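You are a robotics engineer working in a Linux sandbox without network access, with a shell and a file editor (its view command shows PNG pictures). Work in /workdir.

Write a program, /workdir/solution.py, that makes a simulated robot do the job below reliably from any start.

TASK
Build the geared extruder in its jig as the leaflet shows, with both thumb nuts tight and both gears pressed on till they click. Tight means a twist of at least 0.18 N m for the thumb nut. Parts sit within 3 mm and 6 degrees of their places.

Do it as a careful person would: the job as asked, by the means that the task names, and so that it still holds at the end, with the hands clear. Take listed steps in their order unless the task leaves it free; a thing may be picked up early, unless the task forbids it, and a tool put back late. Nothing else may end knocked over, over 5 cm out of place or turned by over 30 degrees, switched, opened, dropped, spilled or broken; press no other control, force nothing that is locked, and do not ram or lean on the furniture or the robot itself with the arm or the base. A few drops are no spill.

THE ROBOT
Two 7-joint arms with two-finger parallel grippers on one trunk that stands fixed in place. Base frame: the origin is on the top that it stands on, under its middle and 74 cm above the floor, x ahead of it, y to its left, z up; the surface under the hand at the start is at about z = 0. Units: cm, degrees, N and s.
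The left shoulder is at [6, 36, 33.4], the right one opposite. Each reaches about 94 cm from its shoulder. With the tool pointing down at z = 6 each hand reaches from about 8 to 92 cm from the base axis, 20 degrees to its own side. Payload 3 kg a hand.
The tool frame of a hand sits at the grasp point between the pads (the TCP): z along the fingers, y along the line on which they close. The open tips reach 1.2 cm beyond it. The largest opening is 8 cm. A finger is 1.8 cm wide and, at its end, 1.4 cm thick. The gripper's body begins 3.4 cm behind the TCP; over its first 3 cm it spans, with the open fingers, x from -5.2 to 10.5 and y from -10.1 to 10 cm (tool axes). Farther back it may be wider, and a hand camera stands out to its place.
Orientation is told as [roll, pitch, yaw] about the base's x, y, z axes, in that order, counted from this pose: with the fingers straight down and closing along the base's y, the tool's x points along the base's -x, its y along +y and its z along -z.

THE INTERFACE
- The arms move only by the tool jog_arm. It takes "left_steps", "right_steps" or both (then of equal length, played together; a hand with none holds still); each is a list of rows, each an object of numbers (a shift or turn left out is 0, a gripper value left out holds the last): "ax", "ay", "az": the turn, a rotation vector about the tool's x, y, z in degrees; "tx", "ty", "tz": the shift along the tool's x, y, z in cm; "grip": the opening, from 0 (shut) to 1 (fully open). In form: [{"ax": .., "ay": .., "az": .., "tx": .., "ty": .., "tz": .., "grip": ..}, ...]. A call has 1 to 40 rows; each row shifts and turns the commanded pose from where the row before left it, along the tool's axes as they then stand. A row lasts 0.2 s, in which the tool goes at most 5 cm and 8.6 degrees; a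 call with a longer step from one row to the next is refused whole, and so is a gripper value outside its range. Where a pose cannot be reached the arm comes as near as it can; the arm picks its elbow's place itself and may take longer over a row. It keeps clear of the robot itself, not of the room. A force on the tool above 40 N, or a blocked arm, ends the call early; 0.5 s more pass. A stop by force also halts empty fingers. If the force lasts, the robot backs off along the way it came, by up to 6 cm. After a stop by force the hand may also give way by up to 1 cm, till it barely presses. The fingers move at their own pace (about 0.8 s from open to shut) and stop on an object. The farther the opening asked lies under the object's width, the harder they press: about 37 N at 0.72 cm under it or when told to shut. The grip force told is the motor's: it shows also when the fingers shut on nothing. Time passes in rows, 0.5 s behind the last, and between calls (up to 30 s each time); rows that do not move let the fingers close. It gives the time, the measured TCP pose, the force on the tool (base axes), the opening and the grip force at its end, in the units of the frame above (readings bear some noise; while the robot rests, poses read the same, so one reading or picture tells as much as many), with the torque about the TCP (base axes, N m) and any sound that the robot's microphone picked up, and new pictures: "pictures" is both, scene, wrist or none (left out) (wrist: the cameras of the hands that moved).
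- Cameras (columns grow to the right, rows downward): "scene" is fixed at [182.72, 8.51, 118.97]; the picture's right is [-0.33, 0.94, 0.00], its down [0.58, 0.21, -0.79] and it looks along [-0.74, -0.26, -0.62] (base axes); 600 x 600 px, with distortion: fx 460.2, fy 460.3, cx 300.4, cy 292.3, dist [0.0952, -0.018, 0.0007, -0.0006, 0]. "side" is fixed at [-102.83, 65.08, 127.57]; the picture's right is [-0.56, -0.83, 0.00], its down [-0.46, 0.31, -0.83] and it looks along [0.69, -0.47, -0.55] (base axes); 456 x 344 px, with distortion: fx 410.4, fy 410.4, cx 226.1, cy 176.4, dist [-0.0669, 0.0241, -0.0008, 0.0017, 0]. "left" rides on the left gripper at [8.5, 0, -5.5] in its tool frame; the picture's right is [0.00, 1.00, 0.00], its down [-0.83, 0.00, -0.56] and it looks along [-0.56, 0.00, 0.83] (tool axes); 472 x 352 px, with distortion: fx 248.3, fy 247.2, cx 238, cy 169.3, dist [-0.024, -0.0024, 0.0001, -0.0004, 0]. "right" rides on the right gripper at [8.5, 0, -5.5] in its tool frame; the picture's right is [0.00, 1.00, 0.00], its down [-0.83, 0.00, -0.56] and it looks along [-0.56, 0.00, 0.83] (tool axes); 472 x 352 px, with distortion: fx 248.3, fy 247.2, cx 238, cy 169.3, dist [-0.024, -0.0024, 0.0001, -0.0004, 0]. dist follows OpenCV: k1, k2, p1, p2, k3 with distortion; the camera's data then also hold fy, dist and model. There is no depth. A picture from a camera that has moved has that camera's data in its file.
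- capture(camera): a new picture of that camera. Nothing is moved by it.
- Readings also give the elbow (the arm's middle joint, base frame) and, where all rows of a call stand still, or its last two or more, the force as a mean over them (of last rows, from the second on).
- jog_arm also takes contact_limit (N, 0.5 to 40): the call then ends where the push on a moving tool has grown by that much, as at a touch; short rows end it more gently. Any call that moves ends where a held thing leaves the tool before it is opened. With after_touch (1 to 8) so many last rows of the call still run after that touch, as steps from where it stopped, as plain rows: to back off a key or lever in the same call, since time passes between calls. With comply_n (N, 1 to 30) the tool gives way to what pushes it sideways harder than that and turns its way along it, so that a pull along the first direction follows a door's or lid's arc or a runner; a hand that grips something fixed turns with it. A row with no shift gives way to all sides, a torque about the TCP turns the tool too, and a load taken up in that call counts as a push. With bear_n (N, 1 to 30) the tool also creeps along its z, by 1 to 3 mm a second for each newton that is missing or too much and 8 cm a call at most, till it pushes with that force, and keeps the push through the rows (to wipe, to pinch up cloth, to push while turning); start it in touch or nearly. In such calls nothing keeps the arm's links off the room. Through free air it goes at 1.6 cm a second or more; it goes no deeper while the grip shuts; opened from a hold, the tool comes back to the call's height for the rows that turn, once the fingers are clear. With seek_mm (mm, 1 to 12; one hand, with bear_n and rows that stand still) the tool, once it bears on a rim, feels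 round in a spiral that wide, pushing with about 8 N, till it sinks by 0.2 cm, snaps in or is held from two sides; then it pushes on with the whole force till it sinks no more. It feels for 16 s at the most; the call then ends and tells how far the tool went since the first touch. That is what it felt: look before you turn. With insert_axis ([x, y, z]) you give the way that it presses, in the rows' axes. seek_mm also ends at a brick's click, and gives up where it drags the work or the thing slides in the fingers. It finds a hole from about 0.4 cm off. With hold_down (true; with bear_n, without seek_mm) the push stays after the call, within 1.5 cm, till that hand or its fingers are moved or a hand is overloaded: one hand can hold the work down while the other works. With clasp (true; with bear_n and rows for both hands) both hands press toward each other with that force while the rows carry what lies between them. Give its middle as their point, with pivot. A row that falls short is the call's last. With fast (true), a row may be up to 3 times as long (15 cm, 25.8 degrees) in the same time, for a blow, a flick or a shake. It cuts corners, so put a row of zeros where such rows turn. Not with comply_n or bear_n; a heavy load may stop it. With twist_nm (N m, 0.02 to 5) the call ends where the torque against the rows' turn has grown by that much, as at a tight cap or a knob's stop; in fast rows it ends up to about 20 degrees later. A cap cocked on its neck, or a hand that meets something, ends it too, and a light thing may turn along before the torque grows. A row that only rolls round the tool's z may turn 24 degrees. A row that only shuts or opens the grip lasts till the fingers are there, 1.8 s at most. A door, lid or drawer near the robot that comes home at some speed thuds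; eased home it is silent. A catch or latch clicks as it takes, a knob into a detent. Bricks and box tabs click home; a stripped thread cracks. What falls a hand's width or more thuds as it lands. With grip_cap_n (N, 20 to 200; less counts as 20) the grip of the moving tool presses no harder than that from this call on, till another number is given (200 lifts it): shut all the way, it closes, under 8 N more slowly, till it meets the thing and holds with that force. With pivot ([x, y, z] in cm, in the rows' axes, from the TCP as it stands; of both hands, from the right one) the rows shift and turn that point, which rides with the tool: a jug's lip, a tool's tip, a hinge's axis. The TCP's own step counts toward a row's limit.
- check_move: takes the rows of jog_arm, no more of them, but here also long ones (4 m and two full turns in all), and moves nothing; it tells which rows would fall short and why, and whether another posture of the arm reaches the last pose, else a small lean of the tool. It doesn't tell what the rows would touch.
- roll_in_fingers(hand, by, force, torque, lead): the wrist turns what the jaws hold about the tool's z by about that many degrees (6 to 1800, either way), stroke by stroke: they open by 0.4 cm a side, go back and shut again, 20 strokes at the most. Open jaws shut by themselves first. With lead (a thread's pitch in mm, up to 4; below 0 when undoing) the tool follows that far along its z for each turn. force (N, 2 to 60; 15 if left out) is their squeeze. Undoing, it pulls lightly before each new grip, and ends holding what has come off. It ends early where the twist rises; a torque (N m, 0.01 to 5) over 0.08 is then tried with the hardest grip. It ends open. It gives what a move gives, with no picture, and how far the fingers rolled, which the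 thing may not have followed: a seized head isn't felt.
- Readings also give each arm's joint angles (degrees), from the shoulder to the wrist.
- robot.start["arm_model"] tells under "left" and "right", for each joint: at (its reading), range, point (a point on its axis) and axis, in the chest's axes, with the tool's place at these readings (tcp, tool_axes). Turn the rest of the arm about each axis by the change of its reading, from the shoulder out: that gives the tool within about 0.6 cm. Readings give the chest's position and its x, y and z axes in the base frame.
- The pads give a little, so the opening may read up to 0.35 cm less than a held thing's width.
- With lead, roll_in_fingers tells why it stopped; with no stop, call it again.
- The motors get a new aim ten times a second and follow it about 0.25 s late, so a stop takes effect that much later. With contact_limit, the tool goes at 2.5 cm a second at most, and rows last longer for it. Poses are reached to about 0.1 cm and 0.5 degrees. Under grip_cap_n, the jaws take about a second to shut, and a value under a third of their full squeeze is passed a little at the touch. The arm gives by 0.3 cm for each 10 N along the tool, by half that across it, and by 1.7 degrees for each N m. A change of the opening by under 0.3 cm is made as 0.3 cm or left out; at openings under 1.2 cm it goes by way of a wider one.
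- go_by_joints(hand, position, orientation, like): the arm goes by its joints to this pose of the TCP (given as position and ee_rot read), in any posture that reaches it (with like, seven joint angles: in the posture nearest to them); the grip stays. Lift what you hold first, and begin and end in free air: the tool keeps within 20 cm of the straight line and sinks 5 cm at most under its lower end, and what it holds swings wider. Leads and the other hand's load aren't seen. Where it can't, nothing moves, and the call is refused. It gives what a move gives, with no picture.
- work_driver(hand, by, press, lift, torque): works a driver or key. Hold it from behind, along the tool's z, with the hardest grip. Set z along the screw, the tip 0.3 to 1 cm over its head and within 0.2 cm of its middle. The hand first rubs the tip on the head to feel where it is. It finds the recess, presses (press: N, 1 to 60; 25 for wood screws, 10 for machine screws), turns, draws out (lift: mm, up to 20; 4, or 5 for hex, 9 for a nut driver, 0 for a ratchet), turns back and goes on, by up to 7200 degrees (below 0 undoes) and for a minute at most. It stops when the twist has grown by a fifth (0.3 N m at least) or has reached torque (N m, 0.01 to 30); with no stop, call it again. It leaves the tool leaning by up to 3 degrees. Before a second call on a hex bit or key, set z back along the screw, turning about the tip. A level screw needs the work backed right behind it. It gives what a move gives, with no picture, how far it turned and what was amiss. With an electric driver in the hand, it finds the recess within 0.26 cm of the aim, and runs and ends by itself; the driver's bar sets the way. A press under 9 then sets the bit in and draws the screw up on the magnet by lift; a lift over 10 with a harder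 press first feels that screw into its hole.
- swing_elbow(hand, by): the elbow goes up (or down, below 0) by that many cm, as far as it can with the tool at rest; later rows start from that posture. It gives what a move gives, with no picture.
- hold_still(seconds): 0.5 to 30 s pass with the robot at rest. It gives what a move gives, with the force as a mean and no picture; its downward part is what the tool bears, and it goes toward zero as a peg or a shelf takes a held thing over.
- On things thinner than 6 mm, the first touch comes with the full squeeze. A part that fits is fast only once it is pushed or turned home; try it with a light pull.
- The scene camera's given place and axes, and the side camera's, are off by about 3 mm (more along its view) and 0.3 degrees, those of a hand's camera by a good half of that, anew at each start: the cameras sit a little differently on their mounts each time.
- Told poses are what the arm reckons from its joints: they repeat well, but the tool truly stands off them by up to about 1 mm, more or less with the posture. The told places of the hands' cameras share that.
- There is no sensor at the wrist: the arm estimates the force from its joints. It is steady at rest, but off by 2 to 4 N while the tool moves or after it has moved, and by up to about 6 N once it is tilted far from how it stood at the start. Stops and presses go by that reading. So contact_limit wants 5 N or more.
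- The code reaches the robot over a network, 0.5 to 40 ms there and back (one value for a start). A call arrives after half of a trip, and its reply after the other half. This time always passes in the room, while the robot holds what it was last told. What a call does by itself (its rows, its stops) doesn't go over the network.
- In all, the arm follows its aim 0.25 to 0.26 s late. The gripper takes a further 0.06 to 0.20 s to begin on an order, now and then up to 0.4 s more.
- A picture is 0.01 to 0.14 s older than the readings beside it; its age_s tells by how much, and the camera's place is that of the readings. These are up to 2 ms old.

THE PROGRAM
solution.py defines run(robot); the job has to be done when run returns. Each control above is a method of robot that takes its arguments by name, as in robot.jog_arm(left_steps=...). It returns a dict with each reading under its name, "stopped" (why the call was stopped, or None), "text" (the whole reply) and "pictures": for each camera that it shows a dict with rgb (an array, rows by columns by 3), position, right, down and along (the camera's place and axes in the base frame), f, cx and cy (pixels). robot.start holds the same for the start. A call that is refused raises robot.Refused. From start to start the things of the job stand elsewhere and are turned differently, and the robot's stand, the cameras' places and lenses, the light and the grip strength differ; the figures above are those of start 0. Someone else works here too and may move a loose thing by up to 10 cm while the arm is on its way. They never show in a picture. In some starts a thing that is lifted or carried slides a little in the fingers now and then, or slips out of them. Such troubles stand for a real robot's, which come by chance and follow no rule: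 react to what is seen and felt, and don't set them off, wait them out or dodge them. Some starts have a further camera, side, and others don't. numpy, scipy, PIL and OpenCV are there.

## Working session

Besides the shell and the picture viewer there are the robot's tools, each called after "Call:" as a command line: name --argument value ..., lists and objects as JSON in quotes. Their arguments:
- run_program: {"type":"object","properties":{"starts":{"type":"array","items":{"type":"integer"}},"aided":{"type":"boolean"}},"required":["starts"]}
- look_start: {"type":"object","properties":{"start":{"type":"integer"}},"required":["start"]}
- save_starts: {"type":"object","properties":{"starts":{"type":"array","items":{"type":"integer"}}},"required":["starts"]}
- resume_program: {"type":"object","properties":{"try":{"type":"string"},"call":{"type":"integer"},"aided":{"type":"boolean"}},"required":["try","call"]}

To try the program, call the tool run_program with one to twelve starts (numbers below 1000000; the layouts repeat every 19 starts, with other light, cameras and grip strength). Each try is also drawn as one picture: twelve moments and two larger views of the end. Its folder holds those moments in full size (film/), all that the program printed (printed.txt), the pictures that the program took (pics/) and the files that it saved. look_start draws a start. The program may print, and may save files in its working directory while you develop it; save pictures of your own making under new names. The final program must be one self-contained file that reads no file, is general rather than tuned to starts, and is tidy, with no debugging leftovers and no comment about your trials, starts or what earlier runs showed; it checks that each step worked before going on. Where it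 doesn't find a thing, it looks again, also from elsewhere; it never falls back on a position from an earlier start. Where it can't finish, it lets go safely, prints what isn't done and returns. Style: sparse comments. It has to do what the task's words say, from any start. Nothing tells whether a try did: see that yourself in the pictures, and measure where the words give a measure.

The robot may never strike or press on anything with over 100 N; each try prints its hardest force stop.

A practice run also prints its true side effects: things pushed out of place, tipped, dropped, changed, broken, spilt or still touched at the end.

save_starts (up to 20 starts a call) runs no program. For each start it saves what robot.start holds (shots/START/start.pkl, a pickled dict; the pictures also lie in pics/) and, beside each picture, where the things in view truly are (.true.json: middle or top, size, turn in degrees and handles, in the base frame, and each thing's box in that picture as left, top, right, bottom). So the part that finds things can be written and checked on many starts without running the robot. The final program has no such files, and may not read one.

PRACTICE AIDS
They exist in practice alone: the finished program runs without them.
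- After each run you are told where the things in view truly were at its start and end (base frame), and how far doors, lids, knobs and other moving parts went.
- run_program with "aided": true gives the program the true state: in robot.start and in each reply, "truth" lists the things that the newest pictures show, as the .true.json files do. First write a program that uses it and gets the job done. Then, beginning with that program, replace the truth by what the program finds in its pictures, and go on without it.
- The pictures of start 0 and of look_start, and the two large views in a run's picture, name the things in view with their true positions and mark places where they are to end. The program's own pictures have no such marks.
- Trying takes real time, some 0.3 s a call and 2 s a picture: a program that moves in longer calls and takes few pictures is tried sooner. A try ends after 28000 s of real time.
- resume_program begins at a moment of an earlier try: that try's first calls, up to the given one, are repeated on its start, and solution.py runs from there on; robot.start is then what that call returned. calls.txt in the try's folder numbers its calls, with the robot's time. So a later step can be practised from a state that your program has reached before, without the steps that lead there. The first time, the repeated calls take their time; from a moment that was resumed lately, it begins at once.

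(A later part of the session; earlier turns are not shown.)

View /tmp/a.jpg

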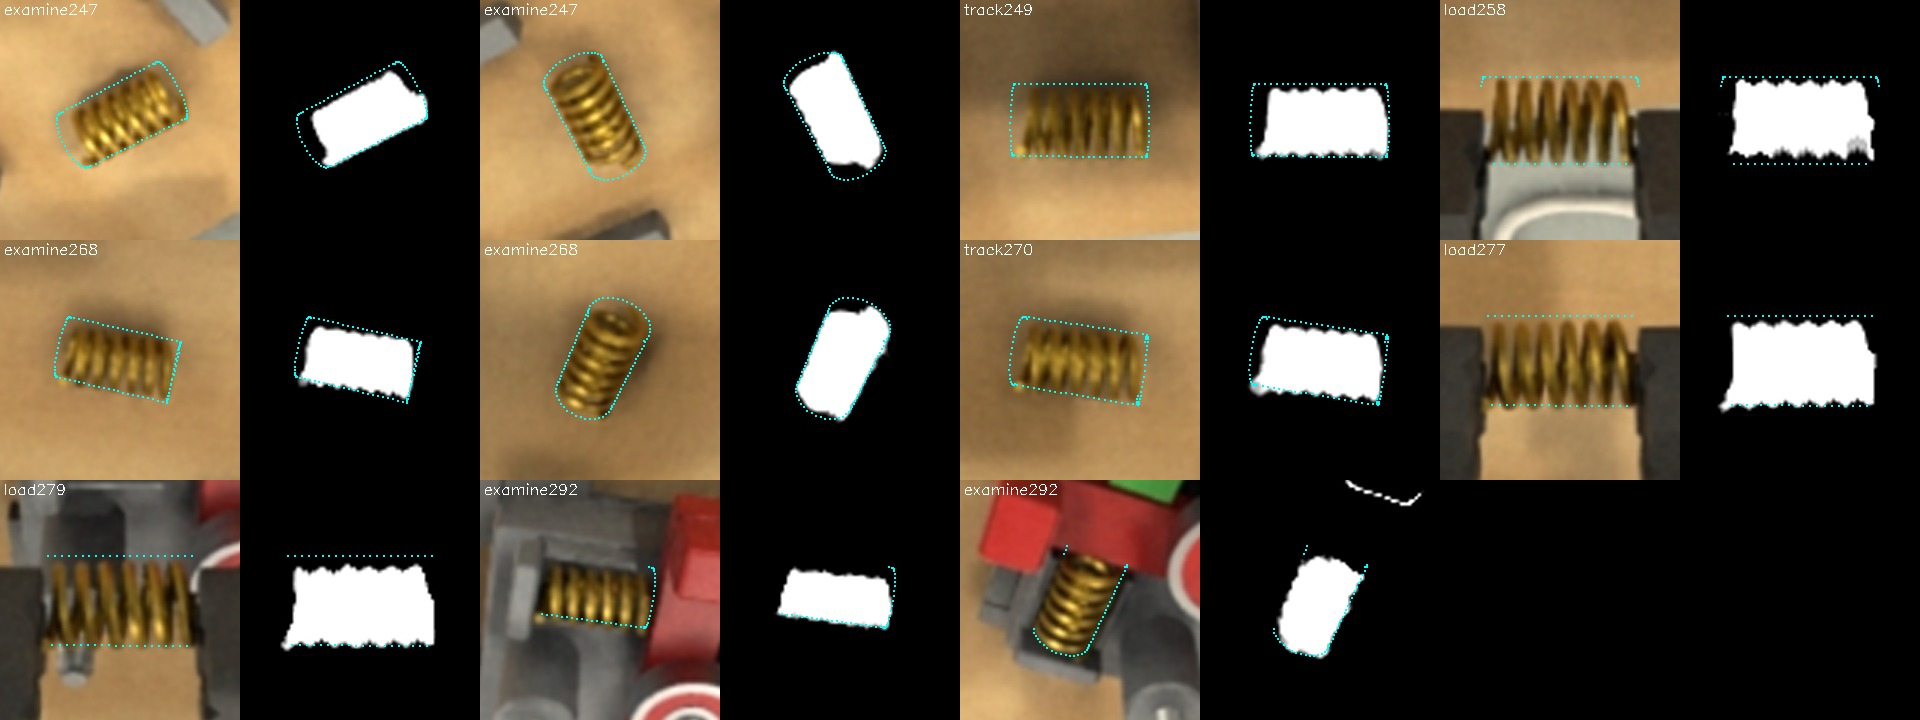

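```bash
cd /workdir && wc -l dev/*.py && cat dev/p1_geom.py dev/p2_kit.py
```

```text
   71 dev/dbg.py
   11 dev/ed.py
   72 dev/fitshape.py
   58 dev/hooks.py
   37 dev/lib0.py
   10 dev/m.py
    8 dev/mk.py
    9 dev/mont.py
   43 dev/off.py
  196 dev/p1_geom.py
  219 dev/p2_kit.py
  302 dev/p3_vision.py
  166 dev/p4_world.py
  174 dev/p5_arm.py
   72 dev/p6_plan.py
  370 dev/p7_job.py
   12 dev/t1.py
   38 dev/t2.py
   31 dev/t3.py
   14 dev/t4.py
   28 dev/tv.py
   30 dev/util.py
 1971 total
"""Builds the geared extruder in its jig, guided by the two wrist cameras. Units: cm, degrees, N."""
from collections import namedtuple
from functools import lru_cache
from itertools import product

import cv2
import numpy as np
from scipy.spatial.transform import Rotation

EX, EY, EZ = np.eye(3)
DOWN = np.diag([-1.0, 1.0, -1.0])


# ---------------------------------------------------------------- poses

def rot(vector):
    return Rotation.from_rotvec(np.asarray(vector, float), degrees=True).as_matrix()


def rotvec(R):
    return Rotation.from_matrix(R[:3, :3]).as_rotvec(degrees=True)


def pose(p=(0, 0, 0), R=None, yaw=0.0):
    T = np.eye(4)
    T[:3, :3] = rot(EZ * yaw) if R is None else R
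    T[:3, 3] = p
    return T


def inv(T):
    return pose(-T[:3, :3].T @ T[:3, 3], T[:3, :3].T)


def apply(T, points):
    return np.asarray(points, float) @ T[:3, :3].T + T[:3, 3]


def apply_each(poses, points):
    return points @ poses[:, :3, :3].transpose(0, 2, 1) + poses[:, None, :3, 3]


def shifted(T, shift):
    return pose(T[:3, 3] + shift, T[:3, :3])


def norm(v):
    return np.linalg.norm(v, axis=-1)


def unit(v):
    return v / np.maximum(norm(v)[..., None], 1e-9)


def wrap(angle, period=360.0):
    return (angle + period / 2) % period - period / 2


def yaw_of(T):
    return np.degrees(np.arctan2(T[1, 0] - T[0, 1], T[0, 0] + T[1, 1]))


def angle_between(a, b):
    return np.degrees(np.arctan2(norm(np.cross(a, b)), np.dot(a, b)))


def swing(a, b):
    """The shortest rotation that takes direction a to direction b."""
    return rot(unit(np.cross(a, b) + 1e-8 * EX) * angle_between(a, b))


def best_of(scored):
    return max(scored, key=lambda item: item[0], default=(0.0, None))


def blend(A, B, s):
    return pose(A[:3, 3] + s * (B[:3, 3] - A[:3, 3]), A[:3, :3] @ rot(s * rotvec(inv(A) @ B)))


# ---------------------------------------------------------------- shapes

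def circle(radius, n, x=0.0, y=0.0, phase=0.0):
    a = np.radians(phase) + np.arange(n) * 2 * np.pi / n
    return np.c_[x + radius * np.cos(a), y + radius * np.sin(a)]


def rectangle(x0, x1, y0, y1):
    return np.array([[x0, y0], [x1, y0], [x1, y1], [x0, y1]], float)


def level(outline, z):
    return np.c_[outline, np.full(len(outline), z)]


class Shape:
    """A union of convex solids, with the edges by which a camera sees it."""

    def __init__(self, spacing=0.15):
        self.spacing = spacing
        self.solids, self.tinted, self.barrels, self.starts = [], [], [], []
        self.points = self.tangents = self.normals = self.corners = self.wire = np.zeros((0, 3))
        self.offsets = np.zeros(0)

    def _edge(self, points, tangents):
        self.points = np.r_[self.points, points]
        self.tangents = np.r_[self.tangents, np.broadcast_to(unit(tangents), points.shape)]

    def _run(self, a, b):
        n = max(1, int(norm(b - a) / self.spacing + 0.37))
        return a + (b - a) * ((np.arange(n) + 0.8) / (n + 0.6))[:, None]

    def line(self, a, b):
        a, b = np.asarray(a, float), np.asarray(b, float)
        self._edge(self._run(a, b), b - a)

    def loop(self, corners):
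        for a, b in zip(corners, np.roll(corners, -1, 0)):
            self.line(a, b)

    def ring(self, radius, z, x=0.0, y=0.0, at=np.eye(4)):
        n = max(8, int(2 * np.pi * radius / self.spacing + 0.37))
        points = apply(at, level(circle(radius, n, x, y), z))
        self._edge(points, np.roll(points, -1, 0) - np.roll(points, 1, 0))

    def prism(self, outline, z0, z1, at=np.eye(4), edges="tbs", tint=False):
        """Edges: t(op), b(ottom), s(ides). A tinted solid has the colour that marks the part."""
        low, high = apply(at, level(outline, z0)), apply(at, level(outline, z1))
        up = at[:3, 2]
        normals = np.r_[unit(np.cross(np.roll(low, -1, 0) - low, up)), [up, -up]]
        offsets = np.sum(normals * np.r_[low, high[:1], low[:1]], 1)
        self.solids.append((normals, offsets, np.r_[low, high]))
        self.tinted.append(tint)
        self.starts.append(len(self.normals))
        self.normals, self.offsets = np.r_[self.normals, normals], np.r_[self.offsets, offsets]
        self.corners = np.r_[self.corners, low, high]
        ends = zip(np.r_[high, high], np.r_[np.roll(high, 1, 0), low])
        self.wire = np.concatenate([self.wire] + [np.linspace(a, b, 2 + int(norm(b - a) / 0.4)) for a, b in ends])
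        self.wire = self.wire[np.unique(np.round(self.wire / 0.15), axis=0, return_index=True)[1]]
        if "t" in edges:
            self.loop(high)
        if "b" in edges:
            self.loop(low)
        if "s" in edges:
            for a, b in zip(low, high):
                self.line(a, b)

    def box(self, x0, x1, y0, y1, z0, z1, **options):
        self.prism(rectangle(x0, x1, y0, y1), z0, z1, **options)

    def cylinder(self, radius, z0, z1, x=0.0, y=0.0, at=np.eye(4), edges="tbs", tint=False):
        self.prism(circle(radius, 12 if radius < 0.7 else 24, x, y), z0, z1, at, "", tint)
        if "t" in edges:
            self.ring(radius, z1, x, y, at)
        if "b" in edges:
            self.ring(radius, z0, x, y, at)
        if "s" in edges:
            self.barrels.append((self._run(*apply(at, [[x, y, z0], [x, y, z1]])), at[:3, 2], radius))

    def edges_from(self, eye):
        points, tangents = [self.points], [self.tangents]
        for core, axis, radius in self.barrels:
            out = eye - core[0]
            out = out - axis * (out @ axis)
            c = min(radius / max(norm(out), 1e-6), 1.0)
            for side in (1, -1):
                points.append(core + radius * (c * unit(out) + side * np.sqrt(1 - c * c) * np.cross(axis, unit(out))))
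                tangents.append(np.broadcast_to(axis, core.shape))
        return np.concatenate(points), np.concatenate(tangents)

    def hides(self, points, eye, grow=-0.015):
        room = self.offsets + grow - points @ self.normals.T
        rate = (eye - points) @ self.normals.T
        t = room / np.where(np.abs(rate) < 1e-9, 1e-9, rate)
        enter = np.maximum.reduceat(np.where(rate <= -1e-9, t, 0), self.starts, 1)
        leave = np.minimum.reduceat(np.where(rate > -1e-9, t, 1), self.starts, 1)
        return (enter.clip(0) < leave.clip(None, 1)).any(1)

    def cast(self, eye, rays, solid=None):
        """How far along each ray each solid (or the given one) is met; infinite where it is missed."""
        normals, offsets, starts = (self.normals, self.offsets, self.starts) if solid is None else (*solid[:2], [0])
        rate = rays @ normals.T
        t = (offsets - normals @ eye) / np.where(np.abs(rate) < 1e-9, 1e-9, rate)
        enter = np.maximum.reduceat(np.where(rate <= -1e-9, t, 0), starts, -1)
        leave = np.minimum.reduceat(np.where(rate > -1e-9, t, np.inf), starts, -1)
        return np.where((enter < leave) & (enter > 0), enter, np.inf)

    def distance(self, points):
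        """About how far each point is outside the shape; below zero inside it."""
        return np.maximum.reduceat(points @ self.normals.T - self.offsets, self.starts, -1).min(-1)

    def middle(self):
        return (self.corners.min(0) + self.corners.max(0)) / 2

    def radius(self):
        return norm(self.corners - self.middle()).max()


# ---------------------------------------------------------------- the kit
# The kit's axes: origin under the frame's middle, x toward the motor's end, y toward FRONT.

BOARD = 0.8
DECK, POST_TOP, STUD_TOP, COVER_TOP = 2.2, 4.4, 5.65, 5.0
MOTOR_X, SHAFT_X, STUDS_X = 3.19, -1.31, (-6.52, 6.61)
PIVOT, SOCKET, IDLER_PIN = (-3.71, -2.1), (-1.81, 2.25), (0.35, 2.1)
ALONG_X, ALONG_Y = pose(R=rot(EY * 90)), pose(R=rot(EX * -90))


def frame_shape():
    s = Shape(0.2)
    s.box(-7.77, 0.97, -2.96, 2.96, 0, DECK, edges="")
    s.box(5.41, 7.77, -2.96, 2.96, 0, DECK, edges="")
    for y in (-2.96, 2.21):
        s.box(0.9, 5.5, y, y + 0.75, 0, DECK, edges="")
    s.box(0.9, 5.5, -2.3, 2.3, 0, 0.5, edges="")
    s.loop(level(rectangle(-7.77, 7.77, -2.96, 2.96), DECK))
    s.loop(level(rectangle(0.97, 5.41, -2.21, 2.21), DECK))
    s.cylinder(1.495, DECK, 2.6, SHAFT_X, edges="t")
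    s.ring(1.235, 2.6, SHAFT_X)
    x, y = SOCKET
    s.box(x - 0.93, x + 0.93, y - 0.73, y + 0.73, DECK, 2.71, edges="t")
    s.loop(level(rectangle(x - 0.77, x + 0.77, y - 0.57, y + 0.57), 2.71))
    for x in STUDS_X:
        s.cylinder(0.795, DECK, POST_TOP, x)
        s.cylinder(0.3, POST_TOP, STUD_TOP, x, edges="s")
    s.cylinder(0.3, DECK, 3.55, *PIVOT, edges="s")
    s.cylinder(0.2, 3.55, 3.7, *PIVOT, edges="t")
    s.box(-7.27, -6.88, 1.2, 2.82, DECK, 3.24, edges="ts")
    for y in (1.24, 2.77):
        s.box(-6.88, -5.06, y - 0.08, y + 0.08, DECK, 2.61, edges="t")
    return s


def board_shape():
    s = Shape(0.5)
    s.box(-34, 34, -24.5, 9.5, -BOARD, 0, edges="t")
    for x0, x1, y0, y1 in ((13.9, 19.1, -1.6, 3.6), (21.4, 23.6, -17.9, -16.1)):
        for wall in ((x0, x1, y0, y0 + 0.3), (x0, x1, y1 - 0.3, y1), (x0, x0 + 0.3, y0, y1), (x1 - 0.3, x1, y0, y1)):
            s.box(*wall, 0, 0.45, edges="t")
    s.box(21.2, 22.8, 0.3, 1.7, 0, 0.9, edges="t")
    for y in (3.2, -2.6):
        s.box(26.2, 29.6, y - 0.35, y + 0.35, 0, 0.8, edges="t")
    for x in (-4.4, 4.4):
        s.box(x - 0.4, x + 0.4, -17.8, -12.2, 0, 1.0, edges="t")
    for x in (-8.45, 6.1):
        for y in (-3.65, 1.6):
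            s.box(x, x + 2.35, y, y + 2.05, 0, 0.7, edges="")
    s.cylinder(0.89, 0, 0.9, 16.5, -9)
    for x in (22.5, 28):
        s.cylinder(0.6, 0, 0.8, x, -9)
        s.cylinder(0.3, 0.8, 1.4, x, -9)
    for x, y in ((-23.5, 2), (-16.5, 2), (-16.5, -6), (-24, -14)):
        s.cylinder(0.28, 0, 0.6, x, y)
    return s


def leaflet_shape():
    """Origin at the middle of its lower edge; it leans back toward -y."""
    s = Shape(0.6)
    s.box(-21, 21, -29.7, 0, -0.4, 0, at=pose(R=rot(EX * -62)), edges="t")
    return s


def finger_shape(gap):
    """The fingers, in the tool's axes."""
    s = Shape()
    for turn in spins(2):
        at = turn @ pose(EY * gap / 2, np.c_[EY, EZ, EX])
        s.box(0, 1.5, -0.55, 1.2, -0.9, 0.9, at=at, edges="")
        s.prism(np.array([[0.8, -3.4], [2.7, -3.4], [2.7, -2], [1.5, -0.2], [0.5, -0.5]]), -1.05, 1.05, at, "")
    return s


def motor_shape():
    s = Shape()
    a, c = 1.99, 1.86
    outline = np.array([[a, -c], [a, c], [c, a], [-c, a], [-a, c], [-a, -c], [-c, -a], [c, -a]])
    s.prism(outline, 0.06, 0.95, edges="b")
    s.prism(outline, 0.95, 3.05, tint=True)
    s.prism(outline, 3.05, 3.76, edges="t")
    s.cylinder(1.08, 3.76, 4.04, edges="t")
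    s.cylinder(0.245, 4.04, 6.35, edges="ts")
    for x, y in rectangle(-1.55, 1.55, -1.55, 1.55):
        s.ring(0.13, 3.87, x, y)
    return s


def bearing_shape():
    s = Shape(0.12)
    s.cylinder(1.19, 0, 0.8)
    s.cylinder(0.98, -0.004, 0.804, edges="", tint=True)
    s.cylinder(0.6, -0.008, 0.808, edges="")
    for z in (0, 0.8):
        for radius in (0.98, 0.6, 0.39):
            s.ring(radius, z)
    return s


def shaft_shape():
    s = Shape(0.1)
    s.cylinder(0.385, 0, 0.9, edges="bs")
    s.cylinder(0.6, 0.9, 1.9, tint=True)
    s.cylinder(0.385, 1.9, 4.8, edges="ts")
    return s


def idler_shape():
    s = Shape(0.12)
    s.box(-0.7, 0.7, -0.69, 6.4, 0, 0.8, tint=True)
    s.box(-0.7, 0.58, 5.3, 6.38, 0.8, 1.99, edges="ts", tint=True)
    s.cylinder(0.372, 0.8, 1.7, *IDLER_PIN, edges="bs")
    s.cylinder(0.3, 1.7, 1.82, *IDLER_PIN, edges="t")
    for z in (0, 0.8):
        s.ring(0.325, z)
    return s


def guide_shape():
    s = Shape(0.1)
    s.box(-0.7, 0.7, -0.5, 0.5, 0, 2.0, tint=True)
    fitting = shifted(ALONG_Y, (-0.25, 0, 1.24))
    s.cylinder(0.44, 0.5, 1.15, at=fitting, edges="s")
    s.cylinder(0.32, 1.15, 1.53, at=fitting, edges="ts")
    return s


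def spring_shape():
    s = Shape(0.1)
    s.cylinder(0.6, -1.1, 1.1, at=ALONG_X, tint=True)
    return s


def cover_shape():
    s = Shape(0.2)
    s.box(-7.8, 7.8, -2.2, 2.2, 0, 0.6)
    for x, radius in ((STUDS_X[0], 0.37), (STUDS_X[1], 0.37), (SHAFT_X, 0.47), (MOTOR_X, 1.2)):
        s.ring(radius, 0.6, x)
    return s


def nut_shape():
    s = Shape(0.12)
    s.cylinder(0.7, 0, 0.5, edges="bs", tint=True)
    s.cylinder(1.3, 0.5, 1.5, tint=True)
    for z in (0, 1.5):
        s.ring(0.32, z)
    return s


def gear_shape(teeth, root, tip, hub, bore):
    s = Shape(0.13)
    s.cylinder(root, 0, 1.0, edges="", tint=True)
    s.cylinder(hub, 1.0, 2.1, edges="ts", tint=True)
    for z in (0, 2.1):
        s.ring(bore, z)
    tooth = np.array([[root - 0.03, -0.19], [tip, -0.05], [tip, 0.05], [root - 0.03, 0.19]])
    for i in range(teeth):
        at = pose(yaw=360 * i / teeth)
        s.prism(tooth, 0, 1.0, at, edges="", tint=True)
        for z, flank in product((0, 1.0), (tooth[:2], tooth[2:])):
            s.line(*apply(at, level(flank, z)))
    return s


def spins(n, axis=EZ):
    return [pose(R=rot(axis * 360 * i / n)) for i in range(n)]


class Kind:
    """A kind of part. A grip is (middle, closing axis, width, half sizes of the gripped faces, cost)."""

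    def __init__(self, name, shape, colour, period=360, yaws=24, alike=None, grips=(), fallen=()):
        self.name, self.shape, self.colour, self.grips = name, shape, colour, grips
        self.sure = 0.3 if any(shape.tinted) else 0.2
        self.period, self.alike = period, alike or spins(1)
        self.upright = [rot(EZ * period * i / yaws) for i in range(yaws)]
        self.rests = [np.eye(3)] + [rot(turn) for turn in fallen]
        self.fallen = [S[:3, :3] @ rest for rest in self.rests[1:] for S in spins(24)]


ON_SIDE, OVER = EY * 90, EY * 180
FRAME = Kind("frame", frame_shape(), "grey", yaws=72)
KIT_BOARD = Kind("board", board_shape(), None)
LEAFLET = Kind("leaflet", leaflet_shape(), None)
MOTOR = Kind("motor", motor_shape(), "black", 90, 9, spins(4),
             [((0, 0, 2.8), EY, 4.2, (0.9, 0, 0.95), 0)], [ON_SIDE])
BEARING = Kind("bearing", bearing_shape(), "red", 0, 1,
               [S @ F for S in spins(24) for F in (pose(), pose(EZ * 0.8, rot(OVER)))],
               [((0, 0, 0.4), EY, 2.4, (0, 0, 0.4), 0)], [ON_SIDE])
SHAFT = Kind("drive shaft", shaft_shape(), "yellow", 0, 1, spins(24),
             [((0, 0, 3.6), EY, 0.77, (0, 0, 0.9), 0)], [ON_SIDE])
IDLER = Kind("idler arm", idler_shape(), "red", 360, 36, None,
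             [((0, 0, 0.4), EX, 1.4, (0, 0.7, 0.4), 0), ((0, 2.6, 0.4), EX, 1.4, (0, 0.9, 0.4), 0.3),
              ((-0.06, 5.85, 1.4), EY, 1.1, (0.6, 0, 0.6), 1.5)], [ON_SIDE, -ON_SIDE, OVER])
GUIDE = Kind("filament guide", guide_shape(), "green", 360, 24, None,
             [((0, 0, 1.4), EX, 1.4, (0, 0.5, 0.6), 0), ((-0.25, 0.55, 1.25), EY, 2.1, (0.3, 0, 0.3), 1.0)],
             [ON_SIDE, -ON_SIDE, EX * 90, OVER])
SPRING = Kind("spring", spring_shape(), "coil", 180, 18, [S @ F for S in spins(24, EX) for F in spins(2)],
              [((0, 0, 0), EX, 2.2, (0, 0.45, 0.45), 0), ((0, 0, 0), EY, 1.2, (0.9, 0, 0), 0)], [ON_SIDE])
COVER = Kind("cover plate", cover_shape(), "grey", 360, 72, None, [((0.6, 0, 0.3), EY, 4.4, (0.9, 0, 0.3), 0)])
NUT = Kind("thumb nut", nut_shape(), "black", 0, 1, spins(24),
           [((0, 0, 1.0), EY, 2.6, (0, 0, 0.5), 0)], [ON_SIDE, OVER])
PINION = Kind("small gear", gear_shape(11, 0.88, 1.28, 0.75, 0.26), "yellow", 360 / 11, 4, spins(22),
              [((0, 0, 1.55), EY, 1.5, (0, 0, 0.55), 0)], [ON_SIDE, OVER])
WHEEL = Kind("large gear", gear_shape(34, 3.17, 3.58, 1.2, 0.395), "orange", 360 / 34, 4, spins(34),
             [((0, 0, 1.55), EY, 2.4, (0, 0, 0.55), 0)], [OVER])


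class Body:
    def __init__(self, kind, T, shape=None):
        self.kind, self.shape, self.T = kind, shape or kind.shape, T
        self.seat = None  # its pose in the kit's axes, once it is built in

    def middle(self):
        return apply(self.T, self.shape.middle())
```

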